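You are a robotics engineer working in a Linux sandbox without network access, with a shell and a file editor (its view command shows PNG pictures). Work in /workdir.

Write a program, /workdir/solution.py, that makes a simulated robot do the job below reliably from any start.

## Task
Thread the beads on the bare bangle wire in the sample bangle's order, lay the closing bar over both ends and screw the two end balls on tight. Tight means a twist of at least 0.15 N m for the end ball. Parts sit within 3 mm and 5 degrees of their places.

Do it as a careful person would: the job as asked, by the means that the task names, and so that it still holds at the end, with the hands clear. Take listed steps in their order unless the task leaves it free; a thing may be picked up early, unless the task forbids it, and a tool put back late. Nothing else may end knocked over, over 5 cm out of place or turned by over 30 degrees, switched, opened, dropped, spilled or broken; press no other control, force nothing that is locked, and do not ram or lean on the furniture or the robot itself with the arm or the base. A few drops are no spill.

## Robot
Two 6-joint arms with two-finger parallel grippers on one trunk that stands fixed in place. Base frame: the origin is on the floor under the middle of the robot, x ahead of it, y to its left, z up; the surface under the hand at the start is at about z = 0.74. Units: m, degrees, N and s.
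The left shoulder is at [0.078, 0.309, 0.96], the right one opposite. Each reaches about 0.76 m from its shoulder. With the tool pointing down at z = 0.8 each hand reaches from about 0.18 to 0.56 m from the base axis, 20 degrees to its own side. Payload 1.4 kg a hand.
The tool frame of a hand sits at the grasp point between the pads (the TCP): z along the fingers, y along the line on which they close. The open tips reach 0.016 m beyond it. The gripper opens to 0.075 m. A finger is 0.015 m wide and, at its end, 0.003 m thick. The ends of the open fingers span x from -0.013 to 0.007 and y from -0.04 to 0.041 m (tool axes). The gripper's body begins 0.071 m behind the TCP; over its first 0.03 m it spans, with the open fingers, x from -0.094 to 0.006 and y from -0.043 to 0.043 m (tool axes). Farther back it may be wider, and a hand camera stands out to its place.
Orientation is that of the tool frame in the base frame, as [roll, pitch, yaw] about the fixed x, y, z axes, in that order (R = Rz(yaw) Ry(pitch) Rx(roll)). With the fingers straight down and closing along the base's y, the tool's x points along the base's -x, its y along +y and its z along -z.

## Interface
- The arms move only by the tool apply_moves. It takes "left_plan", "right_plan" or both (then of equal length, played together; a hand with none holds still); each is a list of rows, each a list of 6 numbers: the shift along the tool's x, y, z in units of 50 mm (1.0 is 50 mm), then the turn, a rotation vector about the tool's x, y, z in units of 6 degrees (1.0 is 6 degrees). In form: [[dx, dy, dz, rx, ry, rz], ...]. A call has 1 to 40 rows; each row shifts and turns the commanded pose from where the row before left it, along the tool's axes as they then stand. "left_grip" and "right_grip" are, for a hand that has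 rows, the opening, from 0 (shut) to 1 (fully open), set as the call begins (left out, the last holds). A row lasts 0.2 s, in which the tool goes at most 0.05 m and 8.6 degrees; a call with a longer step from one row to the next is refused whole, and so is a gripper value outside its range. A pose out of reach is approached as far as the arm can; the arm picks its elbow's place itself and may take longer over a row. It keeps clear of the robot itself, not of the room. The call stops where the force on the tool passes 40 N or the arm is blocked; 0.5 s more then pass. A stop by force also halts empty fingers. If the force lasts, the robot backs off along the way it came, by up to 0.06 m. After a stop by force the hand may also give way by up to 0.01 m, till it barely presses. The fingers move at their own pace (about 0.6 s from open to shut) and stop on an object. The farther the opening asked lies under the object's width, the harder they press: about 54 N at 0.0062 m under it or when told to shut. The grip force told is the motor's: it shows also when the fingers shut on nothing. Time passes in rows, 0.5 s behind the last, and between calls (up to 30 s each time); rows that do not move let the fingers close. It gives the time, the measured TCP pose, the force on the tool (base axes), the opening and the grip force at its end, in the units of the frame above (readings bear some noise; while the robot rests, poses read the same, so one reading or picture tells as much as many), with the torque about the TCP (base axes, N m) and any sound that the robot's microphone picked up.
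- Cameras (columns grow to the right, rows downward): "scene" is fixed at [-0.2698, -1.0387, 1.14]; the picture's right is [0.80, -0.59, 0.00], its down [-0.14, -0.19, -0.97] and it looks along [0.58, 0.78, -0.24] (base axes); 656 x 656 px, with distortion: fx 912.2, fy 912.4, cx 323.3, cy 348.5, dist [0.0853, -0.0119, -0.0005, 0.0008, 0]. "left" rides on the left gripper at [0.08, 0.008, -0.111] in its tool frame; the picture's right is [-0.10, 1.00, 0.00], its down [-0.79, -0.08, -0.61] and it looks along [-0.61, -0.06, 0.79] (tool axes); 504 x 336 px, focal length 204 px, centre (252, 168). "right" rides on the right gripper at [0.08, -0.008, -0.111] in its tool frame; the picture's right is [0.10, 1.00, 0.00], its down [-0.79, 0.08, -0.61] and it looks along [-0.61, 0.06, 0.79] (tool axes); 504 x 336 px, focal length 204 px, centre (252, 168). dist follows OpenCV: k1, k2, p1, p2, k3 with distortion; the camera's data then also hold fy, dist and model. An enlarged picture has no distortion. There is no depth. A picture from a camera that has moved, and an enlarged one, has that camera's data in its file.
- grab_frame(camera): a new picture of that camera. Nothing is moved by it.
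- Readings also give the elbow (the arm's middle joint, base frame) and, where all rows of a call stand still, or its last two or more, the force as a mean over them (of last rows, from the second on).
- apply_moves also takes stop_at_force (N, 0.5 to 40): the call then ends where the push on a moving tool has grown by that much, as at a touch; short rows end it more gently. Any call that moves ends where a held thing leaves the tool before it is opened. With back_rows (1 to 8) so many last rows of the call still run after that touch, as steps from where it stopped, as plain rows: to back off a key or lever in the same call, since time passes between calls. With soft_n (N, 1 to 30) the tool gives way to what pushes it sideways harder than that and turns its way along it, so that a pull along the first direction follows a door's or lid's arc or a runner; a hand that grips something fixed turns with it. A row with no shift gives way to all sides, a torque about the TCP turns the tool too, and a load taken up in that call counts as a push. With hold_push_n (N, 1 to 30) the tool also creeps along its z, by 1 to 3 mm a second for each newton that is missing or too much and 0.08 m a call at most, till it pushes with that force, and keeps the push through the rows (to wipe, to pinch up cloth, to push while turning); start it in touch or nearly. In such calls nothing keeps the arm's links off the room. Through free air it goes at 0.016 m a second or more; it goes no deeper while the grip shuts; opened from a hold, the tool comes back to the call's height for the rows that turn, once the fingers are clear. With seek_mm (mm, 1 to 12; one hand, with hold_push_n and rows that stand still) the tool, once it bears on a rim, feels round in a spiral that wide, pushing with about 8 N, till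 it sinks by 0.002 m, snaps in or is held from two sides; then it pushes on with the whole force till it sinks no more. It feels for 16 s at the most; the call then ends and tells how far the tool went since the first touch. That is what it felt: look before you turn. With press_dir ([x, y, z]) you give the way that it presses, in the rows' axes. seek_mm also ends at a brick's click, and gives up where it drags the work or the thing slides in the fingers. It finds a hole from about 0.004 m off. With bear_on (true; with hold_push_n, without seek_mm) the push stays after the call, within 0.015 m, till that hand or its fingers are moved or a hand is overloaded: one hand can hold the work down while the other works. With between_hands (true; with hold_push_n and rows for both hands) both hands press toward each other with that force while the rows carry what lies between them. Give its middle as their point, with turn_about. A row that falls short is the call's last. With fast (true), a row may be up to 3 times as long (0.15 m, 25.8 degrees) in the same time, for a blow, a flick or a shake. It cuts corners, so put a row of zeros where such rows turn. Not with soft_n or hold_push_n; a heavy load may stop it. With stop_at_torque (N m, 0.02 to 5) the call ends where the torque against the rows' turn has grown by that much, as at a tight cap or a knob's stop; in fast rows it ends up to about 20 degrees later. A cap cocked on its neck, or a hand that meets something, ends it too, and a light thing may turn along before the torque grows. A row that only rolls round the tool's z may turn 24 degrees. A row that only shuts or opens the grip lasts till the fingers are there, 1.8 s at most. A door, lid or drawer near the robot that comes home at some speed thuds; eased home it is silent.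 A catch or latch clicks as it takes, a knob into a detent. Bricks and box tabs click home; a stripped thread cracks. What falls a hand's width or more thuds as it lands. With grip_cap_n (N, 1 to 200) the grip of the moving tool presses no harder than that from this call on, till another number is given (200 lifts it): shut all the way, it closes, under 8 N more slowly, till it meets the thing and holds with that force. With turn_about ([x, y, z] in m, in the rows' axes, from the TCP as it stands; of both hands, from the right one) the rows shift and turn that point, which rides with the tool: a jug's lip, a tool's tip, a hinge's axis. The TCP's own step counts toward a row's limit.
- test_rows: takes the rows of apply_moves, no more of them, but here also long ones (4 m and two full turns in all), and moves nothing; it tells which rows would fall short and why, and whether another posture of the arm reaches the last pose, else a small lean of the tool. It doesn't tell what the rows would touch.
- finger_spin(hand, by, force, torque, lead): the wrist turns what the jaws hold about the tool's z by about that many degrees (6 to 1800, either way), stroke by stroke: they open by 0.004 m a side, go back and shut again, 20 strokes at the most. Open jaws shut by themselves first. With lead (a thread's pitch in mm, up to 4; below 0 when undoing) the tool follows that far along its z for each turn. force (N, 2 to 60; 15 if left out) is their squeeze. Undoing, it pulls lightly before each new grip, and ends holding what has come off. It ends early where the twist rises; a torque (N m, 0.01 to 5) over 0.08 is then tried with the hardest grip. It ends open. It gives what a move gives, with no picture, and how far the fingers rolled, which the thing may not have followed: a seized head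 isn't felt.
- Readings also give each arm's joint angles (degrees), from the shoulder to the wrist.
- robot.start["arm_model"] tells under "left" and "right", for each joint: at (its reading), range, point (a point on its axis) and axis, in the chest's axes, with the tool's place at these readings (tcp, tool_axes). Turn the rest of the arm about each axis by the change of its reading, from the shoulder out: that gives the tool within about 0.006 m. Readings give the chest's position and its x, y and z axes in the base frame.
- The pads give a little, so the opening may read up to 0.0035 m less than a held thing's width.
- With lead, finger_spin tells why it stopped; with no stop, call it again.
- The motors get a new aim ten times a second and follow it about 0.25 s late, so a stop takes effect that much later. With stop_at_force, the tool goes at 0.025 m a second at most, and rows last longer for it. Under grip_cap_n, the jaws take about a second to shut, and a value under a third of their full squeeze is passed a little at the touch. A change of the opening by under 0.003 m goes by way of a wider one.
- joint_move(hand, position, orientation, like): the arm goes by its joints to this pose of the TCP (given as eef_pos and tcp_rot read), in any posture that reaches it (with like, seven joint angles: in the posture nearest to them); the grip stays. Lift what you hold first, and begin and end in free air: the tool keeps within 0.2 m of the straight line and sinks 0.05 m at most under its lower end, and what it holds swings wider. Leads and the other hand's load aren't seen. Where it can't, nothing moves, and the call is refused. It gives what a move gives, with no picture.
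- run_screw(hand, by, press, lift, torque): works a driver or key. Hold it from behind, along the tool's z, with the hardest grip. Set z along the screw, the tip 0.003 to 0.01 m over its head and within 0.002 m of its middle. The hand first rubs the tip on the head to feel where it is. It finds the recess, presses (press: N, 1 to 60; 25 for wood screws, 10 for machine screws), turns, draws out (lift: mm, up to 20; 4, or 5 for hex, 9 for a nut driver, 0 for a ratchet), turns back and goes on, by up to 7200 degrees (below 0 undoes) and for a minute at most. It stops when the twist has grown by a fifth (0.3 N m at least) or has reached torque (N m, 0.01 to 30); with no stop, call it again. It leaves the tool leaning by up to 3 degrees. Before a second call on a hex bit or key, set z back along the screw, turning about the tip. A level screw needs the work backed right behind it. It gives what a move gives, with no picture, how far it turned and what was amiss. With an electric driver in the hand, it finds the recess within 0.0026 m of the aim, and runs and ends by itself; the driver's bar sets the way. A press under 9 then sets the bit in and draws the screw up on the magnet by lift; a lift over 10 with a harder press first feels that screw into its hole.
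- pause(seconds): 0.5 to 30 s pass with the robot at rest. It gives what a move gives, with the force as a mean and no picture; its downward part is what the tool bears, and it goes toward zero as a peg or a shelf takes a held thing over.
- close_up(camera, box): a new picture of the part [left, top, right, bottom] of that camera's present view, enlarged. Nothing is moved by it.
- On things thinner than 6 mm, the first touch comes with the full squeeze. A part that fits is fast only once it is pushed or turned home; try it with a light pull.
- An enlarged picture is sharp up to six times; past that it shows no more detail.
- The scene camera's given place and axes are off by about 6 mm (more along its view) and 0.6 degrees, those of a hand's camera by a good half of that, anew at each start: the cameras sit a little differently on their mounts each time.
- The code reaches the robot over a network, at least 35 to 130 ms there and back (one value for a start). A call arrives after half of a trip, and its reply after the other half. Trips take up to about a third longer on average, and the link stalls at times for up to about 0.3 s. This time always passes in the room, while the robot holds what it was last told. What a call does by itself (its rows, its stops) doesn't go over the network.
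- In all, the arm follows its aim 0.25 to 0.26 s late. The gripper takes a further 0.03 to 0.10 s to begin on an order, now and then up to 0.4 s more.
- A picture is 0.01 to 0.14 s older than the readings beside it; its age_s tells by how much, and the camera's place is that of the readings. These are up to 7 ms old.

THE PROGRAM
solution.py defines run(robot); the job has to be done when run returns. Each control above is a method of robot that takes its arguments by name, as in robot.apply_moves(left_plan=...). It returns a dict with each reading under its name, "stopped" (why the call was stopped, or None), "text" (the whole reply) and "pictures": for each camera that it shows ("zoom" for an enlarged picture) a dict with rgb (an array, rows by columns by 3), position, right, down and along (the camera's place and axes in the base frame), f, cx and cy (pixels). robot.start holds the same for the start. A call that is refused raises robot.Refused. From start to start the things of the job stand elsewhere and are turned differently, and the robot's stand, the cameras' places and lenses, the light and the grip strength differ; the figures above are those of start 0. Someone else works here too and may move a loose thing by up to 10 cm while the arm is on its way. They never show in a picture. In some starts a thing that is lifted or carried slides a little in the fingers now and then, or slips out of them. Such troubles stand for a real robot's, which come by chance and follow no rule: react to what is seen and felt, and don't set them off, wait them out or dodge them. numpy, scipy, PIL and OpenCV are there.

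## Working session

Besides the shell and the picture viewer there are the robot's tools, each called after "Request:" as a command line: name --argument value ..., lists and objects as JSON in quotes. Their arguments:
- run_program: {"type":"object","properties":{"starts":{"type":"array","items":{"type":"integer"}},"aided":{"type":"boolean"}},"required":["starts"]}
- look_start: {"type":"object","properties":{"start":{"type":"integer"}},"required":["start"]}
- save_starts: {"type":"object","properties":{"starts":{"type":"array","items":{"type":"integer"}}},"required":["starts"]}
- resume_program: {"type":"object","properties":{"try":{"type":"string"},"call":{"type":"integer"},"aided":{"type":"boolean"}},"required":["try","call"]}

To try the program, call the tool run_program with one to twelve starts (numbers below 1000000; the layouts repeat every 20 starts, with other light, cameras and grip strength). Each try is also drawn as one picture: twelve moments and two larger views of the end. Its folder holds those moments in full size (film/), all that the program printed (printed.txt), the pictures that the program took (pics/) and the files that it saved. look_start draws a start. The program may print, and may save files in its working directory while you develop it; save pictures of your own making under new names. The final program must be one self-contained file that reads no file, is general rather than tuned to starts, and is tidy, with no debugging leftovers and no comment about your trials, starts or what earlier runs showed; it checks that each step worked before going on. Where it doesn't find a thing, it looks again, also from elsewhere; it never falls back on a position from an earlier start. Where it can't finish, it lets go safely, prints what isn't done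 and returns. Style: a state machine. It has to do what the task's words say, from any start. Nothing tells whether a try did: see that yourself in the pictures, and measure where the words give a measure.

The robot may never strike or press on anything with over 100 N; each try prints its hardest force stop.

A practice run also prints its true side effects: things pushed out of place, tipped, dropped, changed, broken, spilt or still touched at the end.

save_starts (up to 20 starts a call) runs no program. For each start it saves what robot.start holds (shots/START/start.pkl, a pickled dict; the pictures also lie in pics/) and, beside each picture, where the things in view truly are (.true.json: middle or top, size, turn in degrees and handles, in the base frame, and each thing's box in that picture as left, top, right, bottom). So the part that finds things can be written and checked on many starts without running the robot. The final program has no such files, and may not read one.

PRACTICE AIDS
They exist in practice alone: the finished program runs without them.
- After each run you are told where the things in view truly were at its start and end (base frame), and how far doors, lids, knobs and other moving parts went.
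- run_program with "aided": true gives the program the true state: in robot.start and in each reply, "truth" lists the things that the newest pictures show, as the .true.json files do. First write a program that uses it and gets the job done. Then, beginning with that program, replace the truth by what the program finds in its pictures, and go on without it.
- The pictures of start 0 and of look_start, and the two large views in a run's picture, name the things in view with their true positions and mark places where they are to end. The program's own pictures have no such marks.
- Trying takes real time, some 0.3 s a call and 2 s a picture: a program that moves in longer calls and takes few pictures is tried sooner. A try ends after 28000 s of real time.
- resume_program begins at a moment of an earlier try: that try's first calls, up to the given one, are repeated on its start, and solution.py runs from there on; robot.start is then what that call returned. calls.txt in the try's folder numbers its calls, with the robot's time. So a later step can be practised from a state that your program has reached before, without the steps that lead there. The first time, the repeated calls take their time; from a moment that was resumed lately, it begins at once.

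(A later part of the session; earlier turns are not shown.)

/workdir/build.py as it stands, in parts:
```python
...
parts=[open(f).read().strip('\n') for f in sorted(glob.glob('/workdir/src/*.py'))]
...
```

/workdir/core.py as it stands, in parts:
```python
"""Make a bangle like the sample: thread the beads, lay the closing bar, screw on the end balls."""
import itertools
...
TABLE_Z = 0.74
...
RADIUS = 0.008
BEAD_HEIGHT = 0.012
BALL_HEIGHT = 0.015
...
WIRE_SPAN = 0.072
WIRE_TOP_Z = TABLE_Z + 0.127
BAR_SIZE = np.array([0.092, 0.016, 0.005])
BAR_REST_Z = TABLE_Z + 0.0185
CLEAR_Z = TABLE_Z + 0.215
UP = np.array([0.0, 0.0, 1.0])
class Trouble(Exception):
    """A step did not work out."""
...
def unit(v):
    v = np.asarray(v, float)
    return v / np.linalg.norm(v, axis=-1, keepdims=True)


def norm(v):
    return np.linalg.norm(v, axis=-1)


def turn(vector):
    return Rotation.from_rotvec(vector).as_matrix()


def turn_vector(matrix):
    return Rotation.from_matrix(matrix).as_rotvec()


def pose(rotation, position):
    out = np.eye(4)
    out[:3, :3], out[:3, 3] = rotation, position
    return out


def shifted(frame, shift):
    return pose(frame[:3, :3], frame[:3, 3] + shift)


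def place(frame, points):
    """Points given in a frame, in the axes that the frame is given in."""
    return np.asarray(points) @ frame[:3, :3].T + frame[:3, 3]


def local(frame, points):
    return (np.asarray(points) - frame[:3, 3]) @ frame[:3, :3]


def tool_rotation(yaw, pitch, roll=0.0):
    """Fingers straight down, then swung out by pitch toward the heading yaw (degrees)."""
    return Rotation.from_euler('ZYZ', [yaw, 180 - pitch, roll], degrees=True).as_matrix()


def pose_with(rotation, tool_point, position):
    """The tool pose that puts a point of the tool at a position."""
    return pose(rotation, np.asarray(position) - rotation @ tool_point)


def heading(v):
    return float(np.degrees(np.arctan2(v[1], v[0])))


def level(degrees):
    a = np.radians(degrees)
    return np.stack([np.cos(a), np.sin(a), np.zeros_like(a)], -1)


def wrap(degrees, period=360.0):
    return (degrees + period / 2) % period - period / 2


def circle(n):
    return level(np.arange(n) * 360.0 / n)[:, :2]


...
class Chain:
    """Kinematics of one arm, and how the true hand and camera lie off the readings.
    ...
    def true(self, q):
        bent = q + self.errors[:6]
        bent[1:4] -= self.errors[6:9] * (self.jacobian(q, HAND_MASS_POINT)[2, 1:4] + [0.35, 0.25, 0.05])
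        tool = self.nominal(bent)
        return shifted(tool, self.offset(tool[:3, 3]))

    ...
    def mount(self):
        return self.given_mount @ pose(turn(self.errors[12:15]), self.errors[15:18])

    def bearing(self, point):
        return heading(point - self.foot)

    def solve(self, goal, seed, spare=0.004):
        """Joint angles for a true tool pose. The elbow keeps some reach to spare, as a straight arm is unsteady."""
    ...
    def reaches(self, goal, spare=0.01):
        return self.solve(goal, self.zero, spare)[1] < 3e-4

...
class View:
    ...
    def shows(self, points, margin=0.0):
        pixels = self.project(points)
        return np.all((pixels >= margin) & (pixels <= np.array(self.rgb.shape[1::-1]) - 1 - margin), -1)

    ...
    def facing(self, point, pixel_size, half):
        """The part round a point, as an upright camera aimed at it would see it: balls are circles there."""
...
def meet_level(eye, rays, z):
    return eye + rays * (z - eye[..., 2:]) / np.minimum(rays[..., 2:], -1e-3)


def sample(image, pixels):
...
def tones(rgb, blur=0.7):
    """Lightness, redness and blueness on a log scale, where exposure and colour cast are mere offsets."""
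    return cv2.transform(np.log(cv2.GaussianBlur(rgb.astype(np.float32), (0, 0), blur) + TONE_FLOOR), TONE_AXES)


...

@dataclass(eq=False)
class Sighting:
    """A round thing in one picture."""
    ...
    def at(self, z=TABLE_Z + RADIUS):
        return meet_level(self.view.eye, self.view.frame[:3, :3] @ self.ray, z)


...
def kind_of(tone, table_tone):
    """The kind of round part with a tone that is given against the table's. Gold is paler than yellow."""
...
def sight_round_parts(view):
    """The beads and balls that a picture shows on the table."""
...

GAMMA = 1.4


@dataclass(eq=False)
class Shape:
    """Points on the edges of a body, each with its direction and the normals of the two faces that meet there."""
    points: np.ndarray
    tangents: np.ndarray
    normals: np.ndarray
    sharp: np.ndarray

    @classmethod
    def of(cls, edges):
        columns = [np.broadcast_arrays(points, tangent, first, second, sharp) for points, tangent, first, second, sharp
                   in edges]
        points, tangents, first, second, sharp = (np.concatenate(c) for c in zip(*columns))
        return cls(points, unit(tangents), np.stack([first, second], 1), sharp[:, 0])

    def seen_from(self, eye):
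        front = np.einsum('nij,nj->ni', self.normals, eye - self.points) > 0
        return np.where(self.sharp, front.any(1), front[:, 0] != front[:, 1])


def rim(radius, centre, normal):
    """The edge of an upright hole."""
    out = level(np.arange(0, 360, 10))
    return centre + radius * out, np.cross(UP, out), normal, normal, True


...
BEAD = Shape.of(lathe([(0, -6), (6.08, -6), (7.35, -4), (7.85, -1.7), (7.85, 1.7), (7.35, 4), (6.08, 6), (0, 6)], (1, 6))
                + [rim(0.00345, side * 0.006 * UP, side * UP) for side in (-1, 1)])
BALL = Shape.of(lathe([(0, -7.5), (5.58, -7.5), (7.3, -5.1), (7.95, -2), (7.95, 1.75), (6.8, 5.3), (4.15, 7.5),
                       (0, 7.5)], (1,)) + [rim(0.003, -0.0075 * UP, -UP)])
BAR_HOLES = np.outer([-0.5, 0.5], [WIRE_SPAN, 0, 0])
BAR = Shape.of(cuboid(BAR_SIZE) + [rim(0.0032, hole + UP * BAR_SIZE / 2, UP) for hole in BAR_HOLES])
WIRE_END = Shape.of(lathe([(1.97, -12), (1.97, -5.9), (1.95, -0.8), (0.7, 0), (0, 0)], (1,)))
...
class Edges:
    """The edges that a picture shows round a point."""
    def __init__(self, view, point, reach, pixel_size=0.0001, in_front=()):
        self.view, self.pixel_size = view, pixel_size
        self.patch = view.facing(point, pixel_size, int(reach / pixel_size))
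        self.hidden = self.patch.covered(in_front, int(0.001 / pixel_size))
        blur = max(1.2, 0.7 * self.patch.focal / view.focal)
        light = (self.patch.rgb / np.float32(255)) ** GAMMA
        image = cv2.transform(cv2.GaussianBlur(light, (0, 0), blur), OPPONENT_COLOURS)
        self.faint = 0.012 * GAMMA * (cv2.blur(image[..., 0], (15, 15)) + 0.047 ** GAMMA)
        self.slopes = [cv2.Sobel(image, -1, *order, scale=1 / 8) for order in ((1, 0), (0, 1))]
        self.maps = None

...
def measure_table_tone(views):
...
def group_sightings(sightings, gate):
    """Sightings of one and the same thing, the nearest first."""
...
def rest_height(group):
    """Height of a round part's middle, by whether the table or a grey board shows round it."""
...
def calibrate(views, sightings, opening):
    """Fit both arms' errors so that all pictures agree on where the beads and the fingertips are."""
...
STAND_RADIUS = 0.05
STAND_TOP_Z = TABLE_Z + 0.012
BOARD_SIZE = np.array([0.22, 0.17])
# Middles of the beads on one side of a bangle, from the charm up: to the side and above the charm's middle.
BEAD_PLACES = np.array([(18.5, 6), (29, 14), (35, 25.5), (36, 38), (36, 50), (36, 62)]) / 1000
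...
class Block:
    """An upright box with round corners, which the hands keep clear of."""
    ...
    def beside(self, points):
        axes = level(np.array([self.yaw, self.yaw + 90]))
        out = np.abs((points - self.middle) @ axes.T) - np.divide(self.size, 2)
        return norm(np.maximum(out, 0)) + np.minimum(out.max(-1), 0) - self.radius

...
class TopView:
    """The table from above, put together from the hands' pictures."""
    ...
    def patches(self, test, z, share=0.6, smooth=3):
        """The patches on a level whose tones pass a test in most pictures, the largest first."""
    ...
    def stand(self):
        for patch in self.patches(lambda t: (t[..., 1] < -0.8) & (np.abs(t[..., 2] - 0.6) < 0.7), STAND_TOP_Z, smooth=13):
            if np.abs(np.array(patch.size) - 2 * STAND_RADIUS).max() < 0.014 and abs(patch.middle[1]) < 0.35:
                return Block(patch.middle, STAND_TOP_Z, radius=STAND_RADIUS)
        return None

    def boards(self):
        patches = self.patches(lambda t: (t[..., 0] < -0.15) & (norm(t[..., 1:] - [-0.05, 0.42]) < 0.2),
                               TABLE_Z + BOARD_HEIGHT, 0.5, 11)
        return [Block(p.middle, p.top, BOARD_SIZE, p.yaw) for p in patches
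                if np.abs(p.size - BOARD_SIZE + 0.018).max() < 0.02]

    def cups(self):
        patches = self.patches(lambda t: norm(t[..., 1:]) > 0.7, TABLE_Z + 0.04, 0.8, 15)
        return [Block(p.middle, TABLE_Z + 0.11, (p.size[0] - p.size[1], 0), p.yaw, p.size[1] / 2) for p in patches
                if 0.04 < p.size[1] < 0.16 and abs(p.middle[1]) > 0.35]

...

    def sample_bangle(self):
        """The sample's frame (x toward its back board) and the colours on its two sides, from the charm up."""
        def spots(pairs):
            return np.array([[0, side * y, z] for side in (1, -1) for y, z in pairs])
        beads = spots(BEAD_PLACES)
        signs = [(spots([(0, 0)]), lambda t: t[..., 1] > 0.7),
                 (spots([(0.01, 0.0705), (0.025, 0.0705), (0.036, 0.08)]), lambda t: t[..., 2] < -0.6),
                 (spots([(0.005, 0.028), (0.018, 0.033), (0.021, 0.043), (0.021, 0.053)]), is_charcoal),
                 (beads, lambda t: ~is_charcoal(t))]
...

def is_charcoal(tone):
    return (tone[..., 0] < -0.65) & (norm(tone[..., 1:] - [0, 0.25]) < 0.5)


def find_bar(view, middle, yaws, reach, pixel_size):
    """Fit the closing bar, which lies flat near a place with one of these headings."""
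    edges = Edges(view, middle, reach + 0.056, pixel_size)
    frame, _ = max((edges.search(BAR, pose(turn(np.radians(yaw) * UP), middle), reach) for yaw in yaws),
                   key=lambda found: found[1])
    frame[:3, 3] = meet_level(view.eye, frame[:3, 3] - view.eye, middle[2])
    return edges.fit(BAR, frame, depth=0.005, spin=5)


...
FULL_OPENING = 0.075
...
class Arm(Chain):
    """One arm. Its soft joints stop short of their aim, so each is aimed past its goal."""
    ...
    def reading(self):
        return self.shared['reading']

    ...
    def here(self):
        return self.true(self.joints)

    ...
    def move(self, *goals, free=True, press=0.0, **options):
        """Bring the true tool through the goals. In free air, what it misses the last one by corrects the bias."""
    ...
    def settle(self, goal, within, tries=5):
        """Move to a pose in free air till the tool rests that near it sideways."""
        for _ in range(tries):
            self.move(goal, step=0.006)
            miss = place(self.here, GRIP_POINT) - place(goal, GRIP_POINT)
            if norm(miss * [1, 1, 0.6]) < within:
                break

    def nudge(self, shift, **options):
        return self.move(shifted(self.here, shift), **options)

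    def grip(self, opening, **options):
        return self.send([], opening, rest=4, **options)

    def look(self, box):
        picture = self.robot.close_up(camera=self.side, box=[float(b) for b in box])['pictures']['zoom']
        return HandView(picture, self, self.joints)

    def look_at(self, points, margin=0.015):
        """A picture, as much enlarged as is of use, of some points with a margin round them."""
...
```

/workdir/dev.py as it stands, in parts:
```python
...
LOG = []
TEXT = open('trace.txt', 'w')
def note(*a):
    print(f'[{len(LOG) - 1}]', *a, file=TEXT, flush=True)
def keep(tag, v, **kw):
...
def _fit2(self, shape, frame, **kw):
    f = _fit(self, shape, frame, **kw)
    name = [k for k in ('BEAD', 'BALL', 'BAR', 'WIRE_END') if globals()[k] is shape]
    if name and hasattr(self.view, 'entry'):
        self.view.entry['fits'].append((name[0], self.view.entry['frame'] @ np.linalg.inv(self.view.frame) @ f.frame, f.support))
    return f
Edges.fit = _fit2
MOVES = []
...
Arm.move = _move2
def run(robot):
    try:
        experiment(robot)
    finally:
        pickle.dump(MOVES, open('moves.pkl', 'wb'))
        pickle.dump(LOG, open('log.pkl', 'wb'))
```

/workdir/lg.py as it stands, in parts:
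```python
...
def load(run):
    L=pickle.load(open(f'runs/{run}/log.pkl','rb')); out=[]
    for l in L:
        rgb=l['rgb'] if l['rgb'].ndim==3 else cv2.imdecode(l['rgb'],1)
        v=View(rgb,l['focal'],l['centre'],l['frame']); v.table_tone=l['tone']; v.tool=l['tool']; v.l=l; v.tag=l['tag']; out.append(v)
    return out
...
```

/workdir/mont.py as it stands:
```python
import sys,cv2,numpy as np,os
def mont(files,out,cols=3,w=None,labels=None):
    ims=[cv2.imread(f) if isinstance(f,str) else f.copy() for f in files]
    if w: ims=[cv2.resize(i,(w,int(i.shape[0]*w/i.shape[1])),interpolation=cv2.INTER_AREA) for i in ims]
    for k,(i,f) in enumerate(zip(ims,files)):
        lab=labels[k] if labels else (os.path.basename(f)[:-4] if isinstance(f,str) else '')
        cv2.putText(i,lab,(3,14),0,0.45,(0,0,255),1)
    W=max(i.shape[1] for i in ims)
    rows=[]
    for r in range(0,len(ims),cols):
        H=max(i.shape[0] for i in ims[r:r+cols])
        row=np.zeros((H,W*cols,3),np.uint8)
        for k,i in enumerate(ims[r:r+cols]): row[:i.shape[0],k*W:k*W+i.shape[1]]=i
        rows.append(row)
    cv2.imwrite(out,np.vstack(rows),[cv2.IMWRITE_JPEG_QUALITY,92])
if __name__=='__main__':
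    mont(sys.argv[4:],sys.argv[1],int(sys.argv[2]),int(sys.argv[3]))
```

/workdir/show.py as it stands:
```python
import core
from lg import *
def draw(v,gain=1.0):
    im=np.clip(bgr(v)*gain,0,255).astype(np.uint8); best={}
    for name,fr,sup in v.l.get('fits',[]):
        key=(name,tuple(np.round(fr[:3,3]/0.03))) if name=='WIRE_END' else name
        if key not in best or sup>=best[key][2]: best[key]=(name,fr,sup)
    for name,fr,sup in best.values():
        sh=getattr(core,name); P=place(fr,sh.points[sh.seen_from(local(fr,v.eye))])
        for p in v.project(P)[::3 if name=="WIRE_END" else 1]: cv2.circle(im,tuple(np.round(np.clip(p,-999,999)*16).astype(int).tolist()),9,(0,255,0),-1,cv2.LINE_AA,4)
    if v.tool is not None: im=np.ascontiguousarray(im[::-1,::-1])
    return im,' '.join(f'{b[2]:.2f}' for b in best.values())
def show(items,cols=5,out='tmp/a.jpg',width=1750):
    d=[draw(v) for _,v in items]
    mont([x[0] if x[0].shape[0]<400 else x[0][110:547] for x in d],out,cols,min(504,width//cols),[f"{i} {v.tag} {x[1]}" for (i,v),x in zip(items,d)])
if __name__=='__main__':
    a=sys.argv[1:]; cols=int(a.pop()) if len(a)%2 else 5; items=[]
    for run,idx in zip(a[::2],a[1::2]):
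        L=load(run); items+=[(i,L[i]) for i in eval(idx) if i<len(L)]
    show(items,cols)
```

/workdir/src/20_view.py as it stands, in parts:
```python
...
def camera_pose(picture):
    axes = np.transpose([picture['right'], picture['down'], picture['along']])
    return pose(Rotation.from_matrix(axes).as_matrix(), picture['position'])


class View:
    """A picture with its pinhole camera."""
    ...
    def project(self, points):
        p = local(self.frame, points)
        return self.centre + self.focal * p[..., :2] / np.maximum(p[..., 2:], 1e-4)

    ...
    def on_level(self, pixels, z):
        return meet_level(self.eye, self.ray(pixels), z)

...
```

```bash
cd /workdir && cat > an31.py <<'E'
from lg import *
st=pickle.load(open('shots/0/start.pkl','rb')); c=Chain(st,'right'); print(c.points*1e3,np.degrees(c.limits))
p=st['pictures']['scene']; v=View(p['rgb'],p['f'],[p['cx'],p['cy']],camera_pose(p))
for z in (.74,.78,.8,.85,.87,.89,.9): print(z,v.project(np.array([.06,-.3,z])),v.on_level([301,488],z)*1e3,v.on_level([120,421],z)*1e3,v.on_level([301,535],z)*1e3)
ims=[]
for s in (2,5,9,12):
    ims.append(cv2.imread(f'shots/{s}/pics/000_scene.png'))
mont(ims,'tmp/a.jpg',4,440)
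E
python3 an31.py
```

```text
[[  60.20 -299.90  919.20]
 [  79.70 -295.50  960.10]
 [ 118.40 -286.90 1221.10]
 [ 363.60 -232.50 1244.20]
 [ 402.60 -223.80 1170.50]
 [ 364.30 -232.10 1134.90]] [[-148.00  173.00]
 [ -88.00  118.00]
 [   2.00  175.00]
 [ -88.00   88.00]
 [   2.00  178.00]
 [-118.00  118.00]]
0.74 [ 139.02  556.83] [ 279.35 -254.65  740.00] [ 215.27   86.55  740.00] [ 210.24 -352.81  740.00]
0.78 [ 136.93  517.71] [ 224.43 -333.06  780.00] [166.76 -25.98 780.00] [ 162.23 -421.40  780.00]
0.8 [ 135.87  497.81] [ 196.97 -372.26  800.00] [142.51 -82.24 800.00] [ 138.23 -455.69  800.00]
0.85 [ 133.16  447.07] [ 128.33 -470.27  850.00] [  81.88 -222.90  850.00] [  78.23 -541.43  850.00]
0.87 [ 132.06  426.36] [ 100.87 -509.47  870.00] [  57.62 -279.16  870.00] [  54.22 -575.72  870.00]
0.89 [ 130.94  405.41] [  73.42 -548.67  890.00] [  33.37 -335.42  890.00] [  30.22 -610.02  890.00]
0.9 [ 130.37  394.84] [  59.69 -568.27  900.00] [  21.24 -363.55  900.00] [  18.22 -627.17  900.00]
```

View /workdir/tmp/a.jpg

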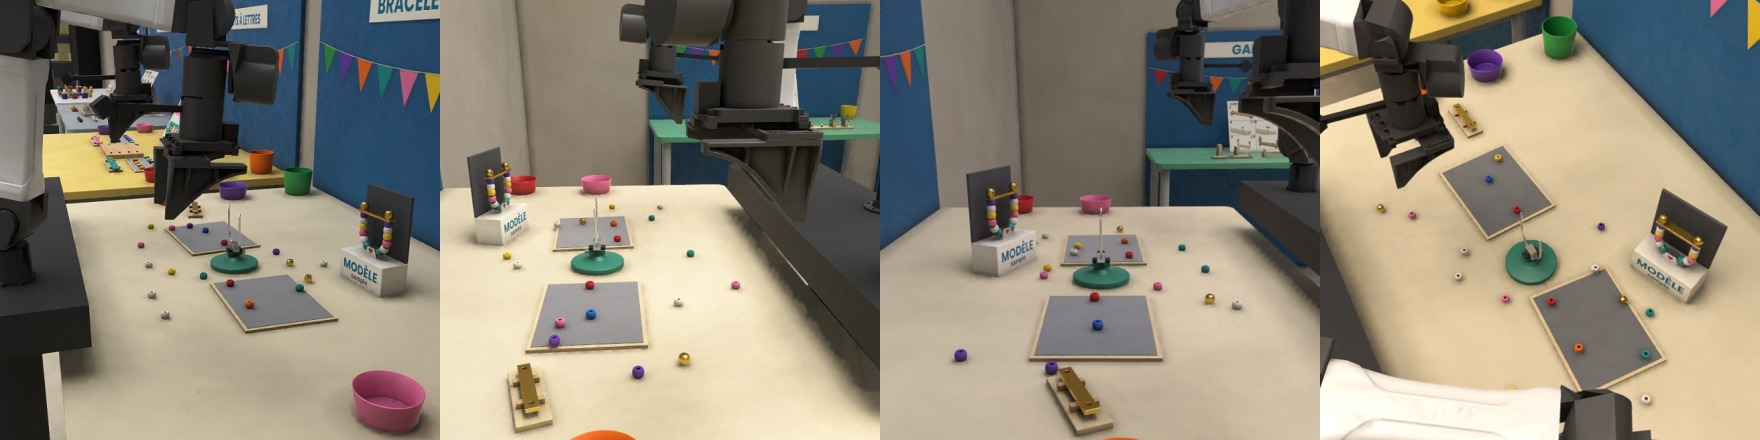

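```bash
cd /workdir && mkdir -p old && cp -r src old/src_v1 && python3 - <<'E'
p='src/35_shape.py'; s=open(p).read()
s=s.replace("GAMMA = 1.4\n\n\n","").replace("** GAMMA\n","** 1.5\n").replace("0.012 * GAMMA * (cv2.blur(image[..., 0], (15, 15)) + 0.047 ** GAMMA)","0.018 * (cv2.blur(image[..., 0], (15, 15)) + 0.01)")
s=s.replace('''    def seen_from(self, eye):''','''    @classmethod
    def joined(cls, pieces):
        """One body made of several shapes, each at its frame."""
        columns = [(place(f, s.points), s.tangents @ f[:3, :3].T, s.normals @ f[:3, :3].T, s.sharp) for s, f in pieces]
        return cls(*(np.concatenate(c) for c in zip(*columns)))

    def seen_from(self, eye):''')
s=s.replace("(0, 7.5)], (1,)) + [rim(0.003, -0.0075 * UP, -UP)])\n","(0, 7.5)], (1,)) + [rim(0.0028, -0.0075 * UP, -UP)])\nBALL_MOUTH = Shape.of([rim(radius, -0.0075 * UP, -UP) for radius in (0.0027, 0.0029, 0.0056)])\n")
open(p,'w').write(s)
p='src/00_base.py'; s=open(p).read()
s=s.replace('''def shifted(frame''','''def upright(yaw, position, tilt=0.0):
    """A frame with this heading, whose z leans that way by the tilt (degrees)."""
    return pose(Rotation.from_euler('ZY', [yaw, tilt], degrees=True).as_matrix(), position)


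def shifted(frame''')
open(p,'w').write(s)

p='src/45_layout.py'; s=open(p).read()
a=s.index("# Middles of the beads"); b=s.index("@dataclass(eq=False)\nclass Block")
s=s[:a]+'''SAMPLE_TOP_Z = TABLE_Z + 0.15
CHARM_DROP = 0.08
# The beads on one side of a bangle, from the charm up: to the side, below the wire's ends (m), and their lean (degrees).
BEAD_PLACES = [(0.0185, 0.074, 59), (0.029, 0.066, 36), (0.035, 0.0545, 14), (0.036, 0.042, 0), (0.036, 0.03, 0),
               (0.036, 0.018, 0)]


'''+s[b:]
a=s.index("    def sample_bangle"); b=s.index("def is_charcoal")
s=s[:a]+'''    def sample(self):
        """Roughly, the frame of the sample bangle: a red charm, beads and a gold bar before a dark board."""
        def spots(pairs):
            return np.array([[0, side * y, -drop] for side in (1, -1) for y, drop, *_ in pairs])
        signs = [(spots([(0, CHARM_DROP)]), lambda t: t[..., 1] > 0.7),
                 (spots([(0.01, 0.0095), (0.025, 0.0095), (0.036, 0)]), lambda t: t[..., 2] < -0.6),
                 (spots([(0.005, 0.052), (0.018, 0.047), (0.021, 0.037), (0.021, 0.027)]), is_charcoal),
                 (spots(BEAD_PLACES), lambda t: ~is_charcoal(t))]
        masks = [[cv2.GaussianBlur(test(image) * np.float32(free), (0, 0), 1.8) for _, test in signs]
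                 for image, free in zip(self.tones, self.open)]

        def best(places):
            frames = np.array([upright(yaw, p) for p in places for yaw in range(-70, 71, 5)])
            points = [np.einsum('fij,nj->fni', frames[:, :3, :3], p) + frames[:, None, :3, 3] for p, _ in signs]
            scores = sum(np.prod([(sample(m, view.project(p)) * view.shows(p)).mean(1) + 0.05
                                  for m, p in zip(its_masks, points)], 0) for view, its_masks in zip(self.views, masks))
            return frames[scores.argmax()]

        charms = [p.middle + CHARM_DROP * UP for p in self.patches(signs[0][1], SAMPLE_TOP_Z - CHARM_DROP, 0.3, 1)
                  if p.size[0] < 0.03]
        if not charms:
            raise Trouble('the sample bangle is not in sight')
        rough, steps = best(charms)[:3, 3], np.arange(-0.006, 0.0061, 0.002)
        return best([rough + [x, y, 0] for x in steps for y in steps])


'''+s[b:]
s=s.replace('''                return Block(patch.middle, STAND_TOP_Z, radius=STAND_RADIUS)
        return None''','''                return Block(patch.middle, STAND_TOP_Z, radius=STAND_RADIUS)
        raise Trouble('the stand is not in sight')''')
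s=s.replace("pose(turn(np.radians(yaw) * UP), middle)","upright(yaw, middle)")
open(p,'w').write(s)
E
cat > src/47_parts.py <<'E'
# ---------------------------------------------------------------- the parts and the bangle

@dataclass(eq=False)
class Part:
    """A bead (by its colour), a 'ball' or the 'bar'. The z of its frame is what points up on the wire's end."""
    kind: str
    frame: np.ndarray
    tried: list = field(default_factory=list)

    def __str__(self):
        return {'ball': 'end ball', 'bar': 'closing bar'}.get(self.kind, f'{self.kind} bead')

    @property
    def is_bead(self):
        return self.kind not in ('ball', 'bar')

    @property
    def position(self):
        return self.frame[:3, 3]

    @property
    def shape(self):
        return {'ball': BALL, 'bar': BAR}.get(self.kind, BEAD)

    @property
    def height(self):
        return {'ball': BALL_HEIGHT, 'bar': BAR_SIZE[2]}.get(self.kind, BEAD_HEIGHT)

    @property
    def depth(self):
        """How far its middle lies above the ground."""
        if self.kind == 'bar':
            return float(np.clip(self.position[2] - TABLE_Z, self.height / 2 + 0.001, 0.007))
        return self.height / 2 if abs(self.frame[2, 2]) > 0.95 else RADIUS

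    @property
    def block(self):
        if self.kind == 'bar':
            return Block(self.position, self.position[2] + self.height / 2, (0.1, 0.034), heading(self.frame[:3, 0]))
        return Block(self.position, self.position[2] + self.depth, radius=RADIUS)

    def kind_in(self, view):
        """What kind of round part a picture shows on this one's flank."""
        eye = local(self.frame, view.eye)
        flank = view.facing(place(self.frame, 0.9 * RADIUS * unit(eye * [1, 1, 0])), 0.0002, 14)
        return kind_of(np.median(tones(flank.rgb), (0, 1)) - view.table_tone, view.table_tone)

    def fit_lie(self, views):
        """Find how a round part lies: on one of its ends, on its side, or leaning on something."""
        lies = [(0, 0, 0.1)] + [(yaw, 90, 0) for yaw in range(0, 180 if self.is_bead else 360, 15)]
        lies += [(yaw, tilt, 0) for yaw in range(0, 360, 30) for tilt in (30, 60)] if self.is_bead else [(0, 180, 0)]
        found = []
        for view, point in views:
            edges = Edges(view, point, 0.012, 0.00015)
            found.append([])
            for yaw, tilt, favour in lies:
                fit = edges.find(self.shape, [upright(yaw, point, tilt)], 0.0015, tilt=10 if self.is_bead else 1)
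                mouth = 0 if self.is_bead else edges.fit(BALL_MOUTH, fit.frame, depth=1e-4).support
                found[-1].append((fit.support + favour * (fit.axis[2] > 0.98) + 2 * max(mouth - 0.4, 0), fit))
        best = np.sum([[score for score, _ in row] for row in found], 0).argmax()
        fit = found[0][best][1]
        tilt = np.degrees(np.arccos(fit.axis[2]))
        tilt -= wrap(tilt, 90) * (abs(wrap(tilt, 90)) < 10)
        self.frame = upright(heading(fit.axis), (fit.position + views[0][1]) / 2, tilt)
        return fit.support


class Bangle:
    """A bangle. Its frame lies midway between the wire's ends, with y toward the left one.

    places holds its parts in these axes, in the order in which they go on; count tells how many are on.
    """

    def __init__(self, frame):
        self.frame, self.count = frame, 0
        self.places = [Part('bead', upright(90 * end, [0, end * y, -drop], lean))
                       for y, drop, lean in BEAD_PLACES for end in (1, -1)]
        self.places.append(Part('bar', upright(90, [0, 0, -0.0095])))
        self.places += [Part('ball', upright(0, [0, end * WIRE_SPAN / 2, 0.0005])) for end in (1, -1)]

    @property
    def middle(self):
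        return self.frame[:3, 3]

    @property
    def yaw(self):
        return heading(self.frame[:3, 0])

    @property
    def next(self):
        return self.places[self.count]

    @property
    def end(self):
        """Which end the next part goes on: 1 left, -1 right, 0 both."""
        return np.sign(self.next.position[1])

    @property
    def block(self):
        return Block(self.middle, self.middle[2] + 0.012, (0, WIRE_SPAN), self.yaw, 0.012)

    @property
    def corners(self):
        return place(self.frame, [(0, y, z) for y in (-0.04, 0.04) for z in (-CHARM_DROP, 0.005)])

    def tip(self, end):
        return place(self.frame, [0, end * WIRE_SPAN / 2, 0])

    def shape(self, whole):
        """The shape of the two ends, bare or with their balls, and if wanted of all else that is on."""
        on = self.places[:self.count]
        bare = [(WIRE_END, upright(0, ball.position * [1, 1, 0])) for ball in self.places[-2:] if ball not in on]
        return Shape.joined(bare + [(p.shape, p.frame) for p in on if whole or p.kind == 'ball'])

    def find(self, view, reach, whole=False, turns=(0,), in_front=(), tilt=1.0):
        """Fit it in a picture. Its distance follows from the span of its ends; only with turns may its heading change."""
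        middle = self.middle - whole * CHARM_DROP / 2 * UP
        edges = Edges(view, middle, 0.055 + reach, 0.0003 if whole else 0.00017, in_front)
        sight = unit(self.middle - view.eye)
        guesses = [upright(self.yaw + angle, self.middle + far * sight)
                   for angle in turns for far in np.linspace(-reach, reach, 1 + 2 * int(reach / 0.002))]
        return edges.find(self.shape(whole), guesses, reach, keep=2, depth=reach, tilt=tilt,
                          spin=5 if len(turns) > 1 else 1)

    def part_at(self, index, frame):
        """One of the parts, where it is when the bangle stands at a frame."""
        return Part(self.places[index].kind, frame @ self.places[index].frame)
E
cat > src/48_table.py <<'E'
# ---------------------------------------------------------------- what is where

def hand_spheres(opening):
    """Spheres that cover the fingers, and others that cover the rest of the hand: x, y, z (tool axes) and radius."""
    outline = np.array([(0.007, -0.06), (0.007, 0.016), (-0.006, 0.016), (-0.075, -0.06)])
    edge = np.concatenate([np.linspace(a, b, n) for a, b, n in zip(outline, outline[1:], (16, 4, 20))])
    fingers = [(x, side * y, z, 0) for x, z in edge for side in (-1, 1) for y in (RADIUS + 0.002, opening / 2 + 0.0035)]
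    body = [(x, y, -0.073, 0.002) for x in np.linspace(-0.092, 0.004, 6) for y in np.linspace(-0.041, 0.041, 5)]
    camera = [(0.087, y, -0.12, 0.021) for y in (-0.008, 0.008)] + [(x, 0, -0.125, 0.008) for x in (0.02, 0.04, 0.06)]
    wrist = [(-0.044, 0, z, 0.05) for z in (-0.14, -0.18, -0.22, -0.26)]
    return np.array(fingers), np.array(body + camera + wrist)


class Table:
    """The things on the table, as last seen."""
    SURFACE = Block(TABLE_Z * UP, TABLE_Z, (4.0, 4.0))
    ROBOT_BASE = Block(np.zeros(3), 0.845, (0.29, 0.9))

    def __init__(self):
        self.fixtures, self.boards, self.parts = [], [], []
        self.bangle = self.sample = self.stand = None

    def take_stock(self, top, sightings):
        """Start anew from the pictures of a survey."""
        self.stand, self.boards = top.stand(), top.boards()
        self.sample = self.sample or Bangle(top.sample())
        self.fixtures = top.cups() + [Block(place(self.sample.frame, [0.004, 0, 0]), SAMPLE_TOP_Z + 0.035,
                                            (0.056, 0.116), self.sample.yaw, 0.003)]
        self.parts = []
        for group in group_sightings(sightings, 0.008):
            if len(group) > 1 or group[0].roundness > 0.7:
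                self.add(group[0].kind, group[0].at(rest_height(group)))
        bar = top.bar()
        if bar is not None:
            self.parts = [p for p in self.parts if np.any(np.abs(local(bar, p.position))[:2] > BAR_SIZE[:2] / 2 + 0.003)]
            self.parts.append(Part('bar', bar))

    def add(self, kind, point):
        """Note a round part, unless it is known already or nothing can lie there."""
        if (all(block.beside(point) > 0 for block in self.fixtures) and self.stand.beside(point) > -0.03
                and not any(p.kind == kind and norm(p.position - point) < 0.012 for p in self.parts)):
            self.parts.append(Part(kind, upright(0, point)))

    def blocks(self, without=None):
        return ([self.SURFACE, self.ROBOT_BASE, self.stand, self.bangle.block] + self.fixtures + self.boards
                + [p.block for p in self.parts if without is None or norm(p.position - without.position) > 0.01])

    def in_sight(self, eye, part):
        """Whether nothing stands between a camera and the upper half of a part."""
        line = np.linspace(part.position, eye, 60)[3:]
        return all(np.all((b.beside(line) > RADIUS) | (line[:, 2] > b.top)) for b in self.blocks(part))

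    def room(self, goal, opening, part):
        """How near the fingers come to low things round a part, or None if the hand has no room there at all."""
        fingers, rest = hand_spheres(opening)
        finger_points, rest_points = place(goal, fingers[:, :3]), place(goal, rest[:, :3])
        nearest = 1.0
        for block in self.blocks(part):
            tall = block.top > TABLE_Z + 0.04
            finger_gap = block.gap(finger_points).min()
            if (block.gap(rest_points) - rest[:, 3]).min() < (0.015 if tall else 0.001) or tall and finger_gap < 0.008:
                return None
            if block.top > part.position[2] - part.depth + 0.004:
                nearest = min(nearest, finger_gap)
        return nearest

    def rise(self, tool, spheres):
        """By how much a tool pose must be raised so that these spheres pass well above everything."""
        points, radii = place(tool, spheres[:, :3]), spheres[:, 3]
        return max(np.max((b.top + 0.022 + radii - points[:, 2]) * (b.beside(points) < radii + 0.03), initial=0)
                   for b in self.blocks())

    def free_spots(self, room):
        """Bare places that both hands reach easily, the handiest first."""
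        spots = np.array([(x, y, TABLE_Z) for x in np.arange(0.28, 0.46, 0.02) for y in np.arange(-0.2, 0.21, 0.02)])
        spots = spots[np.all([b.beside(spots) > room for b in self.blocks()[1:]], 0)]
        return spots[np.argsort(norm(spots[:, :2] - [0.34, 0]))]
E
cat > src/65_plan.py <<'E'
# ---------------------------------------------------------------- choosing grasps

PICK_PITCHES = (-35, -20, 0, 20, 25, 30, 35, 40, 45, 50)
RELEASE_PITCHES = np.arange(-35, 51)


class Grasp:
    """How a hand holds a part, or is to: frame is the part's, in the tool's axes, with its x ahead of the hand."""

    def __init__(self, arm, part, tool, opening):
        self.arm, self.part, self.opening = arm, part, opening
        self.rotation, self.point = tool[:3, :3], local(tool, part.position)
        self.frame = None
        self.saw(np.linalg.inv(tool) @ part.frame)

    def saw(self, frame):
        axis = frame[:3, 2]
        if self.part.kind != 'ball' and axis[0] + axis[2] > 0:
            axis = -axis
        across = frame[:3, 1] * np.sign(frame[1, 1]) if self.part.kind == 'bar' else np.array([1e-3, 1, 0])
        ahead = unit(np.cross(across, axis))
        self.frame = pose(np.transpose([ahead, np.cross(axis, ahead), axis]), frame[:3, 3])

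    @property
    def held_at(self):
        return self.arm.here @ self.frame

    def tool_for(self, yaw, position):
        """The tool pose that holds the part upright at a position."""
        return upright(yaw, position) @ np.linalg.inv(self.frame)

    def release(self):
        """How many more grasps the part needs if it is set down as well as can be, and the pitch for that."""
        ups = -level(RELEASE_PITCHES)[:, :2] @ self.frame[[2, 0], 2]
        ups = ups if self.part.kind == 'ball' else np.abs(ups)
        if ups.max() > 0.96:
            return 1, RELEASE_PITCHES[ups.argmax()]
        if np.abs(ups).min() < 0.14:
            return 2, RELEASE_PITCHES[np.abs(ups).argmin()]
        return 3, RELEASE_PITCHES[np.abs(ups).argmax()]

    def delivery(self, bangle):
        """The heading from which the hand can put the part on the wire, or None.

        Round parts come best from before the other end: the span of the ends then gives the truest distance.
        """
        x, y, z = self.frame[:3, 2]
        if not (15 <= np.degrees(np.arctan2(-x, -z)) <= 58 and abs(y) < 0.25):
            return None
        over = bangle.tip(bangle.end) + 0.035 * UP
        angles = np.array([90, -90]) if self.part.kind == 'bar' else bangle.end * np.array([20, 10, 30, 0, 40, -10, 50])
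        for yaw in bangle.yaw + angles:
            if all(self.arm.reaches(self.tool_for(yaw - stroke, over)) for stroke in {0, 45 * (self.part.kind == 'ball')}):
                return yaw
        return None


def grip_point(pitch, depth):
    """Where a part's middle sits on the pads (tool axes) when their lowest corner is so far below it."""
    sine, cosine = abs(np.sin(np.radians(pitch))), np.cos(np.radians(pitch))
    inward = min(depth / (sine + cosine), 0.0048)
    across = min((depth - inward * cosine) / max(sine, 1e-3), 0.0065) if pitch else 0.0065
    return np.array([0.007 - across if pitch > 0 else across - 0.006, 0, 0.016 - inward])


def plan_grasp(arms, table, part, most=3):
    """The best grasp of a part after which it needs at most so many more, or None."""
    along = heading(part.frame[:3, 0])
    yaws = along + np.arange(0, 360, 180 if part.kind == 'bar' else 10)
    options, deliverable = [], {}
    for arm, yaw, pitch in itertools.product(arms, yaws, PICK_PITCHES):
        swing, far = abs(wrap(yaw - arm.bearing(part.position))), norm((part.position - arm.foot)[:2])
        if swing > 125 or far > 0.72:
            continue
        goal = pose_with(tool_rotation(yaw, pitch), grip_point(pitch, part.depth - 0.0005), part.position)
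        for opening in (0.032, 0.024):
            grasp = Grasp(arm, part, goal, opening)
            more = grasp.release()[0]
            room = table.room(goal, opening, part) if more <= max(most, 1) else None
            if room is not None and room > -0.004:
                tried = sum(np.exp(-norm(turn_vector(r.T @ grasp.rotation)) / 0.3) for r in part.tried)
                cost = (swing / 40 + abs(pitch - 38) / 15 + 20 * max(far - 0.5, 0) + 4 * tried + (opening < 0.03)
                        + (max(0.007 - room, 0) / 0.002) ** 2 + 3 * (not table.in_sight(place(goal, arm.mount[:3, 3]), part)))
                options += [(cost + 10 * n, n, grasp, goal) for n in ({0, 1} if more == 1 else {more}) if n <= most]
    for _, more, grasp, goal in sorted(options, key=lambda option: option[0]):
        key = (grasp.arm, *np.round(grasp.frame[:3, 2], 2))
        if more == 0 and key not in deliverable:
            deliverable[key] = grasp.delivery(table.bangle) is not None
        if (more or deliverable[key]) and grasp.arm.reaches(goal, spare=0.005):
            return grasp
    return None


def plan_set_down(arms, table, grasp):
    """A tool pose that lays the held part on the table so that the next grasp of it is a better one."""
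    more, pitch = grasp.release()
    is_bar = grasp.part.kind == 'bar'
    for spot in table.free_spots(0.06 if is_bar else 0.035)[:12]:
        for swing in sorted(range(-120, 121, 15), key=abs):
            rotation = tool_rotation(grasp.arm.bearing(spot) + swing, pitch)
            laid = Part(grasp.part.kind, pose(rotation @ grasp.frame[:3, :3], spot))
            laid.frame[2, 3] += laid.depth
            goal = pose_with(rotation, grasp.frame[:3, 3], laid.position)
            if (table.room(goal, 0.032, laid) is not None and grasp.arm.reaches(shifted(goal, 0.02 * UP))
                    and plan_grasp(arms, table, laid, more - 1)):
                return goal
    raise Trouble(f'there is no place to set the {grasp.part} down')
E
cat > src/60_survey.py <<'E'
# ---------------------------------------------------------------- ways through the air

# Heading, pitch and place of the left hand for the look over the table; the right hand mirrors them.
SURVEY = [(0, -5, (0.30, 0.30, 1.00)), (0, 8, (0.46, 0.30, 0.98)), (0, 25, (0.53, 0.30, 0.98)),
          (-30, 22, (0.46, 0.08, 1.00)), (-25, 52, (0.42, 0.14, 1.00)), (-25, 35, (0.36, 0.14, 1.00)),
          (-45, 0, (0.31, 0.08, 1.00))]


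def park_pose(arm):
    return pose(tool_rotation(arm.sign * 25, 10), [0.27, arm.sign * 0.42, 1.0])


def survey_views(arms, swing):
    """Pictures of the whole table. With a swing (degrees) about the arms' feet they are taken from elsewhere."""
    views = []
    for arm in arms:
        arm.move(park_pose(arm), opening=FULL_OPENING)
    for arm in arms:
        swung = upright(arm.sign * swing, arm.foot) @ upright(0, -arm.foot)
        for yaw, pitch, position in SURVEY:
            arm.move(swung @ pose(tool_rotation(arm.sign * yaw, pitch), np.multiply(position, [1, arm.sign, 1])), rest=1)
            views += [arm.look(box) for box in ([0, 0, 270, 180], [234, 0, 504, 180])]
        arm.table_tone = measure_table_tone([v for v in views if v.chain is arm])
        arm.move(park_pose(arm))
    return views


def view_poses(arms, table, part, elevations):
    """Arms, with poses above all things, whose cameras see a part clear of the fingers."""
    for arm in sorted(arms, key=lambda a: norm(a.foot - part.position)):
        for swing, elevation in itertools.product((0, -30, 30, -60, 60), elevations):
            yaw = arm.bearing(part.position) + swing
            rotation = tool_rotation(yaw, 72 - elevation)
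            eye, sight = rotation @ arm.mount[:3, 3], tool_rotation(yaw, 90 - elevation)[:, 2]
            goal = pose(rotation, part.position - eye + sight * (CLEAR_Z + eye[2] - part.position[2]) / sight[2])
            if table.in_sight(goal[:3, 3] + eye, part) and arm.reaches(goal):
                yield arm, goal


def front_poses(arms, bangle):
    """Arms, with poses, whose cameras see a whole bangle from before it."""
    for back, swing, arm in itertools.product((0.06, 0.12, 0.2), (0, -15, 15, -30, 30), arms):
        goal = pose(tool_rotation(bangle.yaw + swing, 45), bangle.middle - back * level(bangle.yaw + swing) + 0.05 * UP)
        if arm.reaches(goal):
            yield arm, goal


def way_to(arm, goal, table, load=None):
    """Poses that lead a hand to a goal, in one arch over whatever lies between."""
    first, last = arm.joints, arm.solve(goal, arm.zero)[0]
    spheres = np.concatenate([*hand_spheres(arm.opening), np.zeros((0, 4)) if load is None else load])
    coarse = np.array([arm.true(q) for q in np.linspace(first, last, 6)])
    lengths = [max(norm(b[:3, 3] - a[:3, 3]) / 0.027, norm(turn_vector(a[:3, :3].T @ b[:3, :3])) / 0.11)
               for a, b in zip(coarse, coarse[1:])]
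    poses = [arm.true(q) for q in np.linspace(first, last, 2 + int(sum(lengths)))]
    heights = np.array([p[2, 3] + table.rise(p, spheres) for p in poses])
    heights = np.minimum(np.maximum.accumulate(heights), np.maximum.accumulate(heights[::-1])[::-1])
    return [arm.true(arm.solve(shifted(p, (z - p[2, 3]) * UP), q, spare=0.012)[0])
            for p, z, q in zip(poses, heights, np.linspace(first, last, len(poses)))]
E
cat > src/80_job.py <<'E'
# ---------------------------------------------------------------- the job

CARRY_GRIP_N = 25
RELEASE_OPENING = 0.028
TROUBLES_A_STEP = 10


class Job:
    """The state machine. Each state is a method that does one step, checks it and returns the next state."""

    def __init__(self, robot):
        shared = {'reading': robot.start}
        self.robot, self.table = robot, Table()
        self.arms = [Arm(robot, side, shared) for side in ('left', 'right')]
        self.arm = self.arms[0]
        self.part = self.grasp = None
        self.holding = self.calibrated = False
        self.troubles = self.surveys = 0

    @property
    def bangle(self):
        return self.table.bangle

    def run(self, state):
        while state:
            try:
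                state = state()
            except (Trouble, self.robot.Refused) as trouble:
                print(f'{state.__name__}: {trouble}')
                self.troubles += 1
                state = self.recover if self.troubles <= TROUBLES_A_STEP else self.give_up if state != self.give_up else None

    # ---- helpers

    def travel(self, arm, goal, opening=None):
        """Take a hand through free air to a goal, with the other one out of its way."""
        if arm is not self.arm:
            self.travel(self.arm, park_pose(self.arm))
            self.arm = arm
        load = None
        if self.holding:
            ends = BAR_HOLES if self.part.kind == 'bar' else np.zeros((1, 3))
            load = np.c_[place(self.grasp.frame, ends), np.full(len(ends), 0.01)]
        way = way_to(arm, goal, self.table, load)
        legs = [way[:1], way[1:]] if way[0][2, 3] - arm.here[2, 3] > 0.015 else [way]
        legs = legs + [[goal]] if way[-1][2, 3] - goal[2, 3] > 0.015 else legs[:-1] + [legs[-1] + [goal]]
        for leg in legs:
            stopped = arm.move(*leg, opening=opening, rest=1)
            if stopped:
                raise Trouble(stopped)

    def see_held(self, view, reach, **leeway):
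        """Find the part between the fingers, where it may have slid."""
        expected = self.grasp.held_at
        size, pixel = (0.056, 0.0002) if self.part.kind == 'bar' else (0.0135, 0.00012)
        fit = Edges(view, expected[:3, 3], size + reach, pixel).find(self.part.shape, [expected], reach, **leeway)
        note('held', fit.support, local(self.arm.here, fit.position) * 1e3, np.degrees(turn_vector(expected[:3, :3].T @ fit.frame[:3, :3])), self.arm.width)
        if fit.support < 0.35 or self.arm.width < 0.008:
            raise Trouble(f'the {self.part} is not in the fingers as it was')
        self.grasp.saw(np.linalg.inv(self.arm.here) @ fit.frame)

    def see_wire(self, view, reach, **how):
        fit = self.bangle.find(view, reach, **how)
        note('wire', fit.support, (fit.position - self.bangle.middle) * 1e3, np.degrees(turn_vector(fit.frame[:3, :3])))
        if fit.support < 0.3:
            raise Trouble('the wire is not where it was')
        return fit

    # ---- states

    def survey(self):
        """Look over the whole table. The first pictures also tell how the arms' readings are off."""
        self.surveys += 1
        views = survey_views(self.arms, (0, 25, -12, 50)[(self.surveys - 1) % 4])
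        sightings = [seen for view in views for seen in sight_round_parts(view)]
        if not self.calibrated:
            calibrate(views, sightings, FULL_OPENING)
            self.calibrated = True
        self.table.take_stock(TopView(views, FULL_OPENING), sightings)
        middle = np.r_[self.table.stand.middle[:2], WIRE_TOP_Z]
        self.table.bangle = self.bangle or Bangle(upright(0, middle))
        self.bangle.frame[:3, 3] = middle
        return self.find_wire

    def find_wire(self):
        arm = min(self.arms, key=lambda a: norm(a.foot - self.bangle.middle))
        self.travel(arm, pose(tool_rotation(0, 30), self.bangle.middle + [-0.02, 0, 0.07]))
        fit = self.see_wire(arm.look_at(self.bangle.middle, 0.055), 0.01, turns=range(-60, 61, 3), tilt=0.1)
        self.bangle.frame = upright(heading(fit.frame[:3, 0]), fit.position)
        return self.choose if self.table.sample.count else self.read_sample

    def read_sample(self):
        """Read the order of the beads off the sample."""
        sample_bangle = Bangle(self.table.sample.frame)
        sample_bangle.count = len(sample_bangle.places)
        for arm, goal in itertools.islice(front_poses(self.arms, sample_bangle), 4):
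            self.travel(arm, goal)
            view = arm.look_at(sample_bangle.corners, 0.02)
            fit = sample_bangle.find(view, 0.01, whole=True, turns=range(-15, 16, 5))
            kinds = [sample_bangle.part_at(i, fit.frame).kind_in(view) for i in range(2 * len(BEAD_PLACES))]
            note('sample', fit.support, fit.position, heading(fit.frame[:3, 0]), kinds)
            if fit.support > 0.25 and all(kinds):
                for bead, kind in zip(self.bangle.places, kinds):
                    bead.kind = 'yellow' if kind == 'ball' else kind
                self.table.sample = sample_bangle
                return self.choose
        self.table.sample = None
        raise Trouble('the sample cannot be read')

    def choose(self):
        """Choose the part that goes on next: for each end, the one that lies most to its side."""
        if self.bangle.count == len(self.bangle.places):
            return self.finish
        fitting = [part for part in self.table.parts if part.kind == self.bangle.next.kind]
        if not fitting:
            raise Trouble(f'no {self.bangle.next} is in sight')
        if self.part not in fitting:
            self.part = max(fitting, key=lambda part: self.bangle.end * part.position[1])
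        return self.inspect_bar if self.part.kind == 'bar' else self.inspect

    def inspect(self):
        """Look closely at a round part: is it still there, and how does it lie?"""
        part, found = self.part, []
        for elevations in ((58, 70, 50, 40, 33), (80, 70, 45, 36)):
            for arm, goal in itertools.islice(view_poses(self.arms, self.table, part, elevations), 1):
                self.travel(arm, goal, FULL_OPENING)
                view = arm.look_at(part.position, 0.04)
                for seen in sight_round_parts(view):
                    point = seen.at(rest_height([seen]))
                    self.table.add(seen.kind, point)
                    if seen.kind == part.kind and norm(point - part.position) < 0.012:
                        found.append((view, point))
            if found and part.is_bead:
                break
        support = part.fit_lie(found) if found else 0
        note('inspect', part, support, part.position * 1e3, part.frame[:3, 2])
        if support > 0.4:
            return self.plan
        self.table.parts.remove(part)
        for seen in sight_round_parts(self.arm.look_at(part.position, 0.12)):
            self.table.add(seen.kind, seen.at(rest_height([seen])))
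        raise Trouble(f'the {part} is not where it was')

    def inspect_bar(self):
        bar = self.part
        for arm, goal in itertools.islice(view_poses(self.arms, self.table, bar, (58, 70, 45)), 3):
            self.travel(arm, goal, FULL_OPENING)
            view = arm.look_at(bar.position, 0.06)
            sight = bar.position - view.eye
            guesses = [upright(heading(bar.frame[:3, 0]) + angle, meet_level(view.eye, sight, z))
                       for angle in range(-8, 9, 2) for z in np.arange(TABLE_Z, BAR_REST_Z + 0.006, 0.005)]
            fit = Edges(view, bar.position, 0.07, 0.0003).find(BAR, guesses, 0.012, keep=2, spin=5)
            note('bar', fit.support, fit.position * 1e3, heading(fit.frame[:3, 0]))
            if fit.support > 0.45:
                bar.frame = upright(heading(fit.frame[:3, 0]), fit.position)
                return self.plan
        self.table.parts.remove(bar)
        raise Trouble('the closing bar is not where it was')

    def plan(self):
        self.grasp = plan_grasp(self.arms, self.table, self.part)
        return self.pick if self.grasp else self.drag

    def drag(self):
        raise Trouble(f'the {self.part} is out of reach')

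    def pick(self):
        """Go down on the part, led by the hand's camera, and shut the fingers."""
        arm, part, grasp = self.grasp.arm, self.part, self.grasp
        part.tried.append(grasp.rotation)
        note('pick', arm.side, Rotation.from_matrix(grasp.rotation).as_euler('ZYZ', degrees=True), grasp.point * 1e3, grasp.opening)
        size, pixel, spin = (0.056, 0.0002, 3) if part.kind == 'bar' else (0.0135, 0.0001, 0.01)
        self.travel(arm, pose_with(grasp.rotation, grasp.point, part.position + 0.03 * UP), grasp.opening)
        for reach, height in ((0.008, 0.012), (0.004, 0.0), (0.004, None)):
            view = arm.look_at(place(part.frame, part.shape.points), 0.01)
            fit = Edges(view, part.position, size + reach, pixel).find(part.shape, [part.frame], reach, tilt=3, spin=spin)
            note('  fit', fit.support, (fit.position - part.position) * 1e3, local(arm.here, fit.position) * 1e3, np.degrees(turn_vector(fit.frame[:3, :3] @ part.frame[:3, :3].T)))
            if fit.support > 0.4:
                part.frame = fit.frame if part.kind == 'bar' else pose(part.frame[:3, :3], fit.position)
            elif reach > 0.005:
                raise Trouble(f'the {part} is not where it was')
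            if height is not None:
                arm.settle(pose_with(grasp.rotation, grasp.point, part.position + height * UP), 0.003 if height else 0.001)
        grasp.saw(np.linalg.inv(arm.here) @ part.frame)
        arm.grip(0.0, grip_cap_n=CARRY_GRIP_N)
        if arm.width < 0.008:
            raise Trouble(f'the fingers missed the {part}')
        self.holding = True
        self.table.parts.remove(part)
        return self.lift

    def lift(self):
        self.travel(self.arm, self.arm.true(self.arm.solve(shifted(self.arm.here, 0.035 * UP), self.arm.joints, 0.012)[0]))
        self.see_held(self.arm.look_at(place(self.grasp.held_at, self.part.shape.points), 0.01), 0.005, **self.leeway())
        return self.set_down if self.grasp.delivery(self.bangle) is None else self.put_on

    def leeway(self):
        return {'bar': dict(depth=0.002, tilt=3, spin=5), 'ball': dict(depth=3e-5, tilt=0.01)}.get(self.part.kind, dict(depth=3e-5, tilt=3))

    def set_down(self):
        """Lay the part on a free spot, turned so that it can be taken better."""
        arm, goal = self.arm, plan_set_down(self.arms, self.table, self.grasp)
        self.travel(arm, shifted(goal, 0.03 * UP))
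        arm.settle(shifted(goal, 0.007 * UP), 0.002)
        arm.move(shifted(goal, -0.002 * UP), step=0.003, rest=1, free=False)
        self.part.frame, self.part.tried = self.grasp.held_at, []
        note('set', (arm.here - goal)[:3, 3] * 1e3)
        self.table.parts.append(self.part)
        self.let_go()
        return self.choose

    def let_go(self):
        self.arm.grip(RELEASE_OPENING)
        self.holding = False
        self.arm.nudge(0.03 * UP, step=0.01)

    def put_on(self):
        """Bring the part over the wire, line it up by the hand's camera and lower it on."""
        arm, grasp, bangle = self.arm, self.grasp, self.bangle
        yaw, half, end = grasp.delivery(bangle), self.part.height / 2, bangle.end
        is_bar = self.part.kind == 'bar'
        aside = -0.018 * is_bar * level(bangle.yaw)
        self.travel(arm, grasp.tool_for(yaw, bangle.tip(end) + aside + (half + 0.018) * UP))
        for reach, gap in ((0.008, 0.008), (0.003, None)):
            points = np.concatenate([[bangle.tip(1), bangle.tip(-1)], place(grasp.held_at, self.part.shape.points)])
            view = arm.look_at(points, reach + 0.008)
            fit = self.see_wire(view, reach, in_front=[points[2:]], tilt=0.01 if is_bar else 1.0)
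            bangle.frame = shifted(bangle.frame, place(fit.frame, [0, end * WIRE_SPAN / 2, 0]) - bangle.tip(end))
            self.see_held(view, 0.004, **self.leeway())
            if is_bar:
                yaw += wrap(heading(fit.frame[:3, 1]) - yaw, 180)
            if gap:
                arm.settle(grasp.tool_for(yaw, bangle.tip(end) + aside + (half + gap) * UP), 0.0015)
        if self.part.kind == 'ball':
            return self.start_ball(yaw)
        for offset in (0, 0.002, -0.002, 0.004, -0.004):
            touch = bangle.tip(end) + offset * level(yaw) + half * UP
            arm.settle(grasp.tool_for(yaw, touch + 0.003 * UP), 0.0008)
            arm.move(grasp.tool_for(yaw, touch - 0.005 * UP), step=0.003, rest=1, free=False)
            note('  sunk', (grasp.held_at[:3, 3] - touch) * 1e3)
            if grasp.held_at[2, 3] < touch[2] - 0.003:
                arm.move(grasp.tool_for(yaw, touch - (0.008 if is_bar else 0.012) * UP), step=0.004, free=False)
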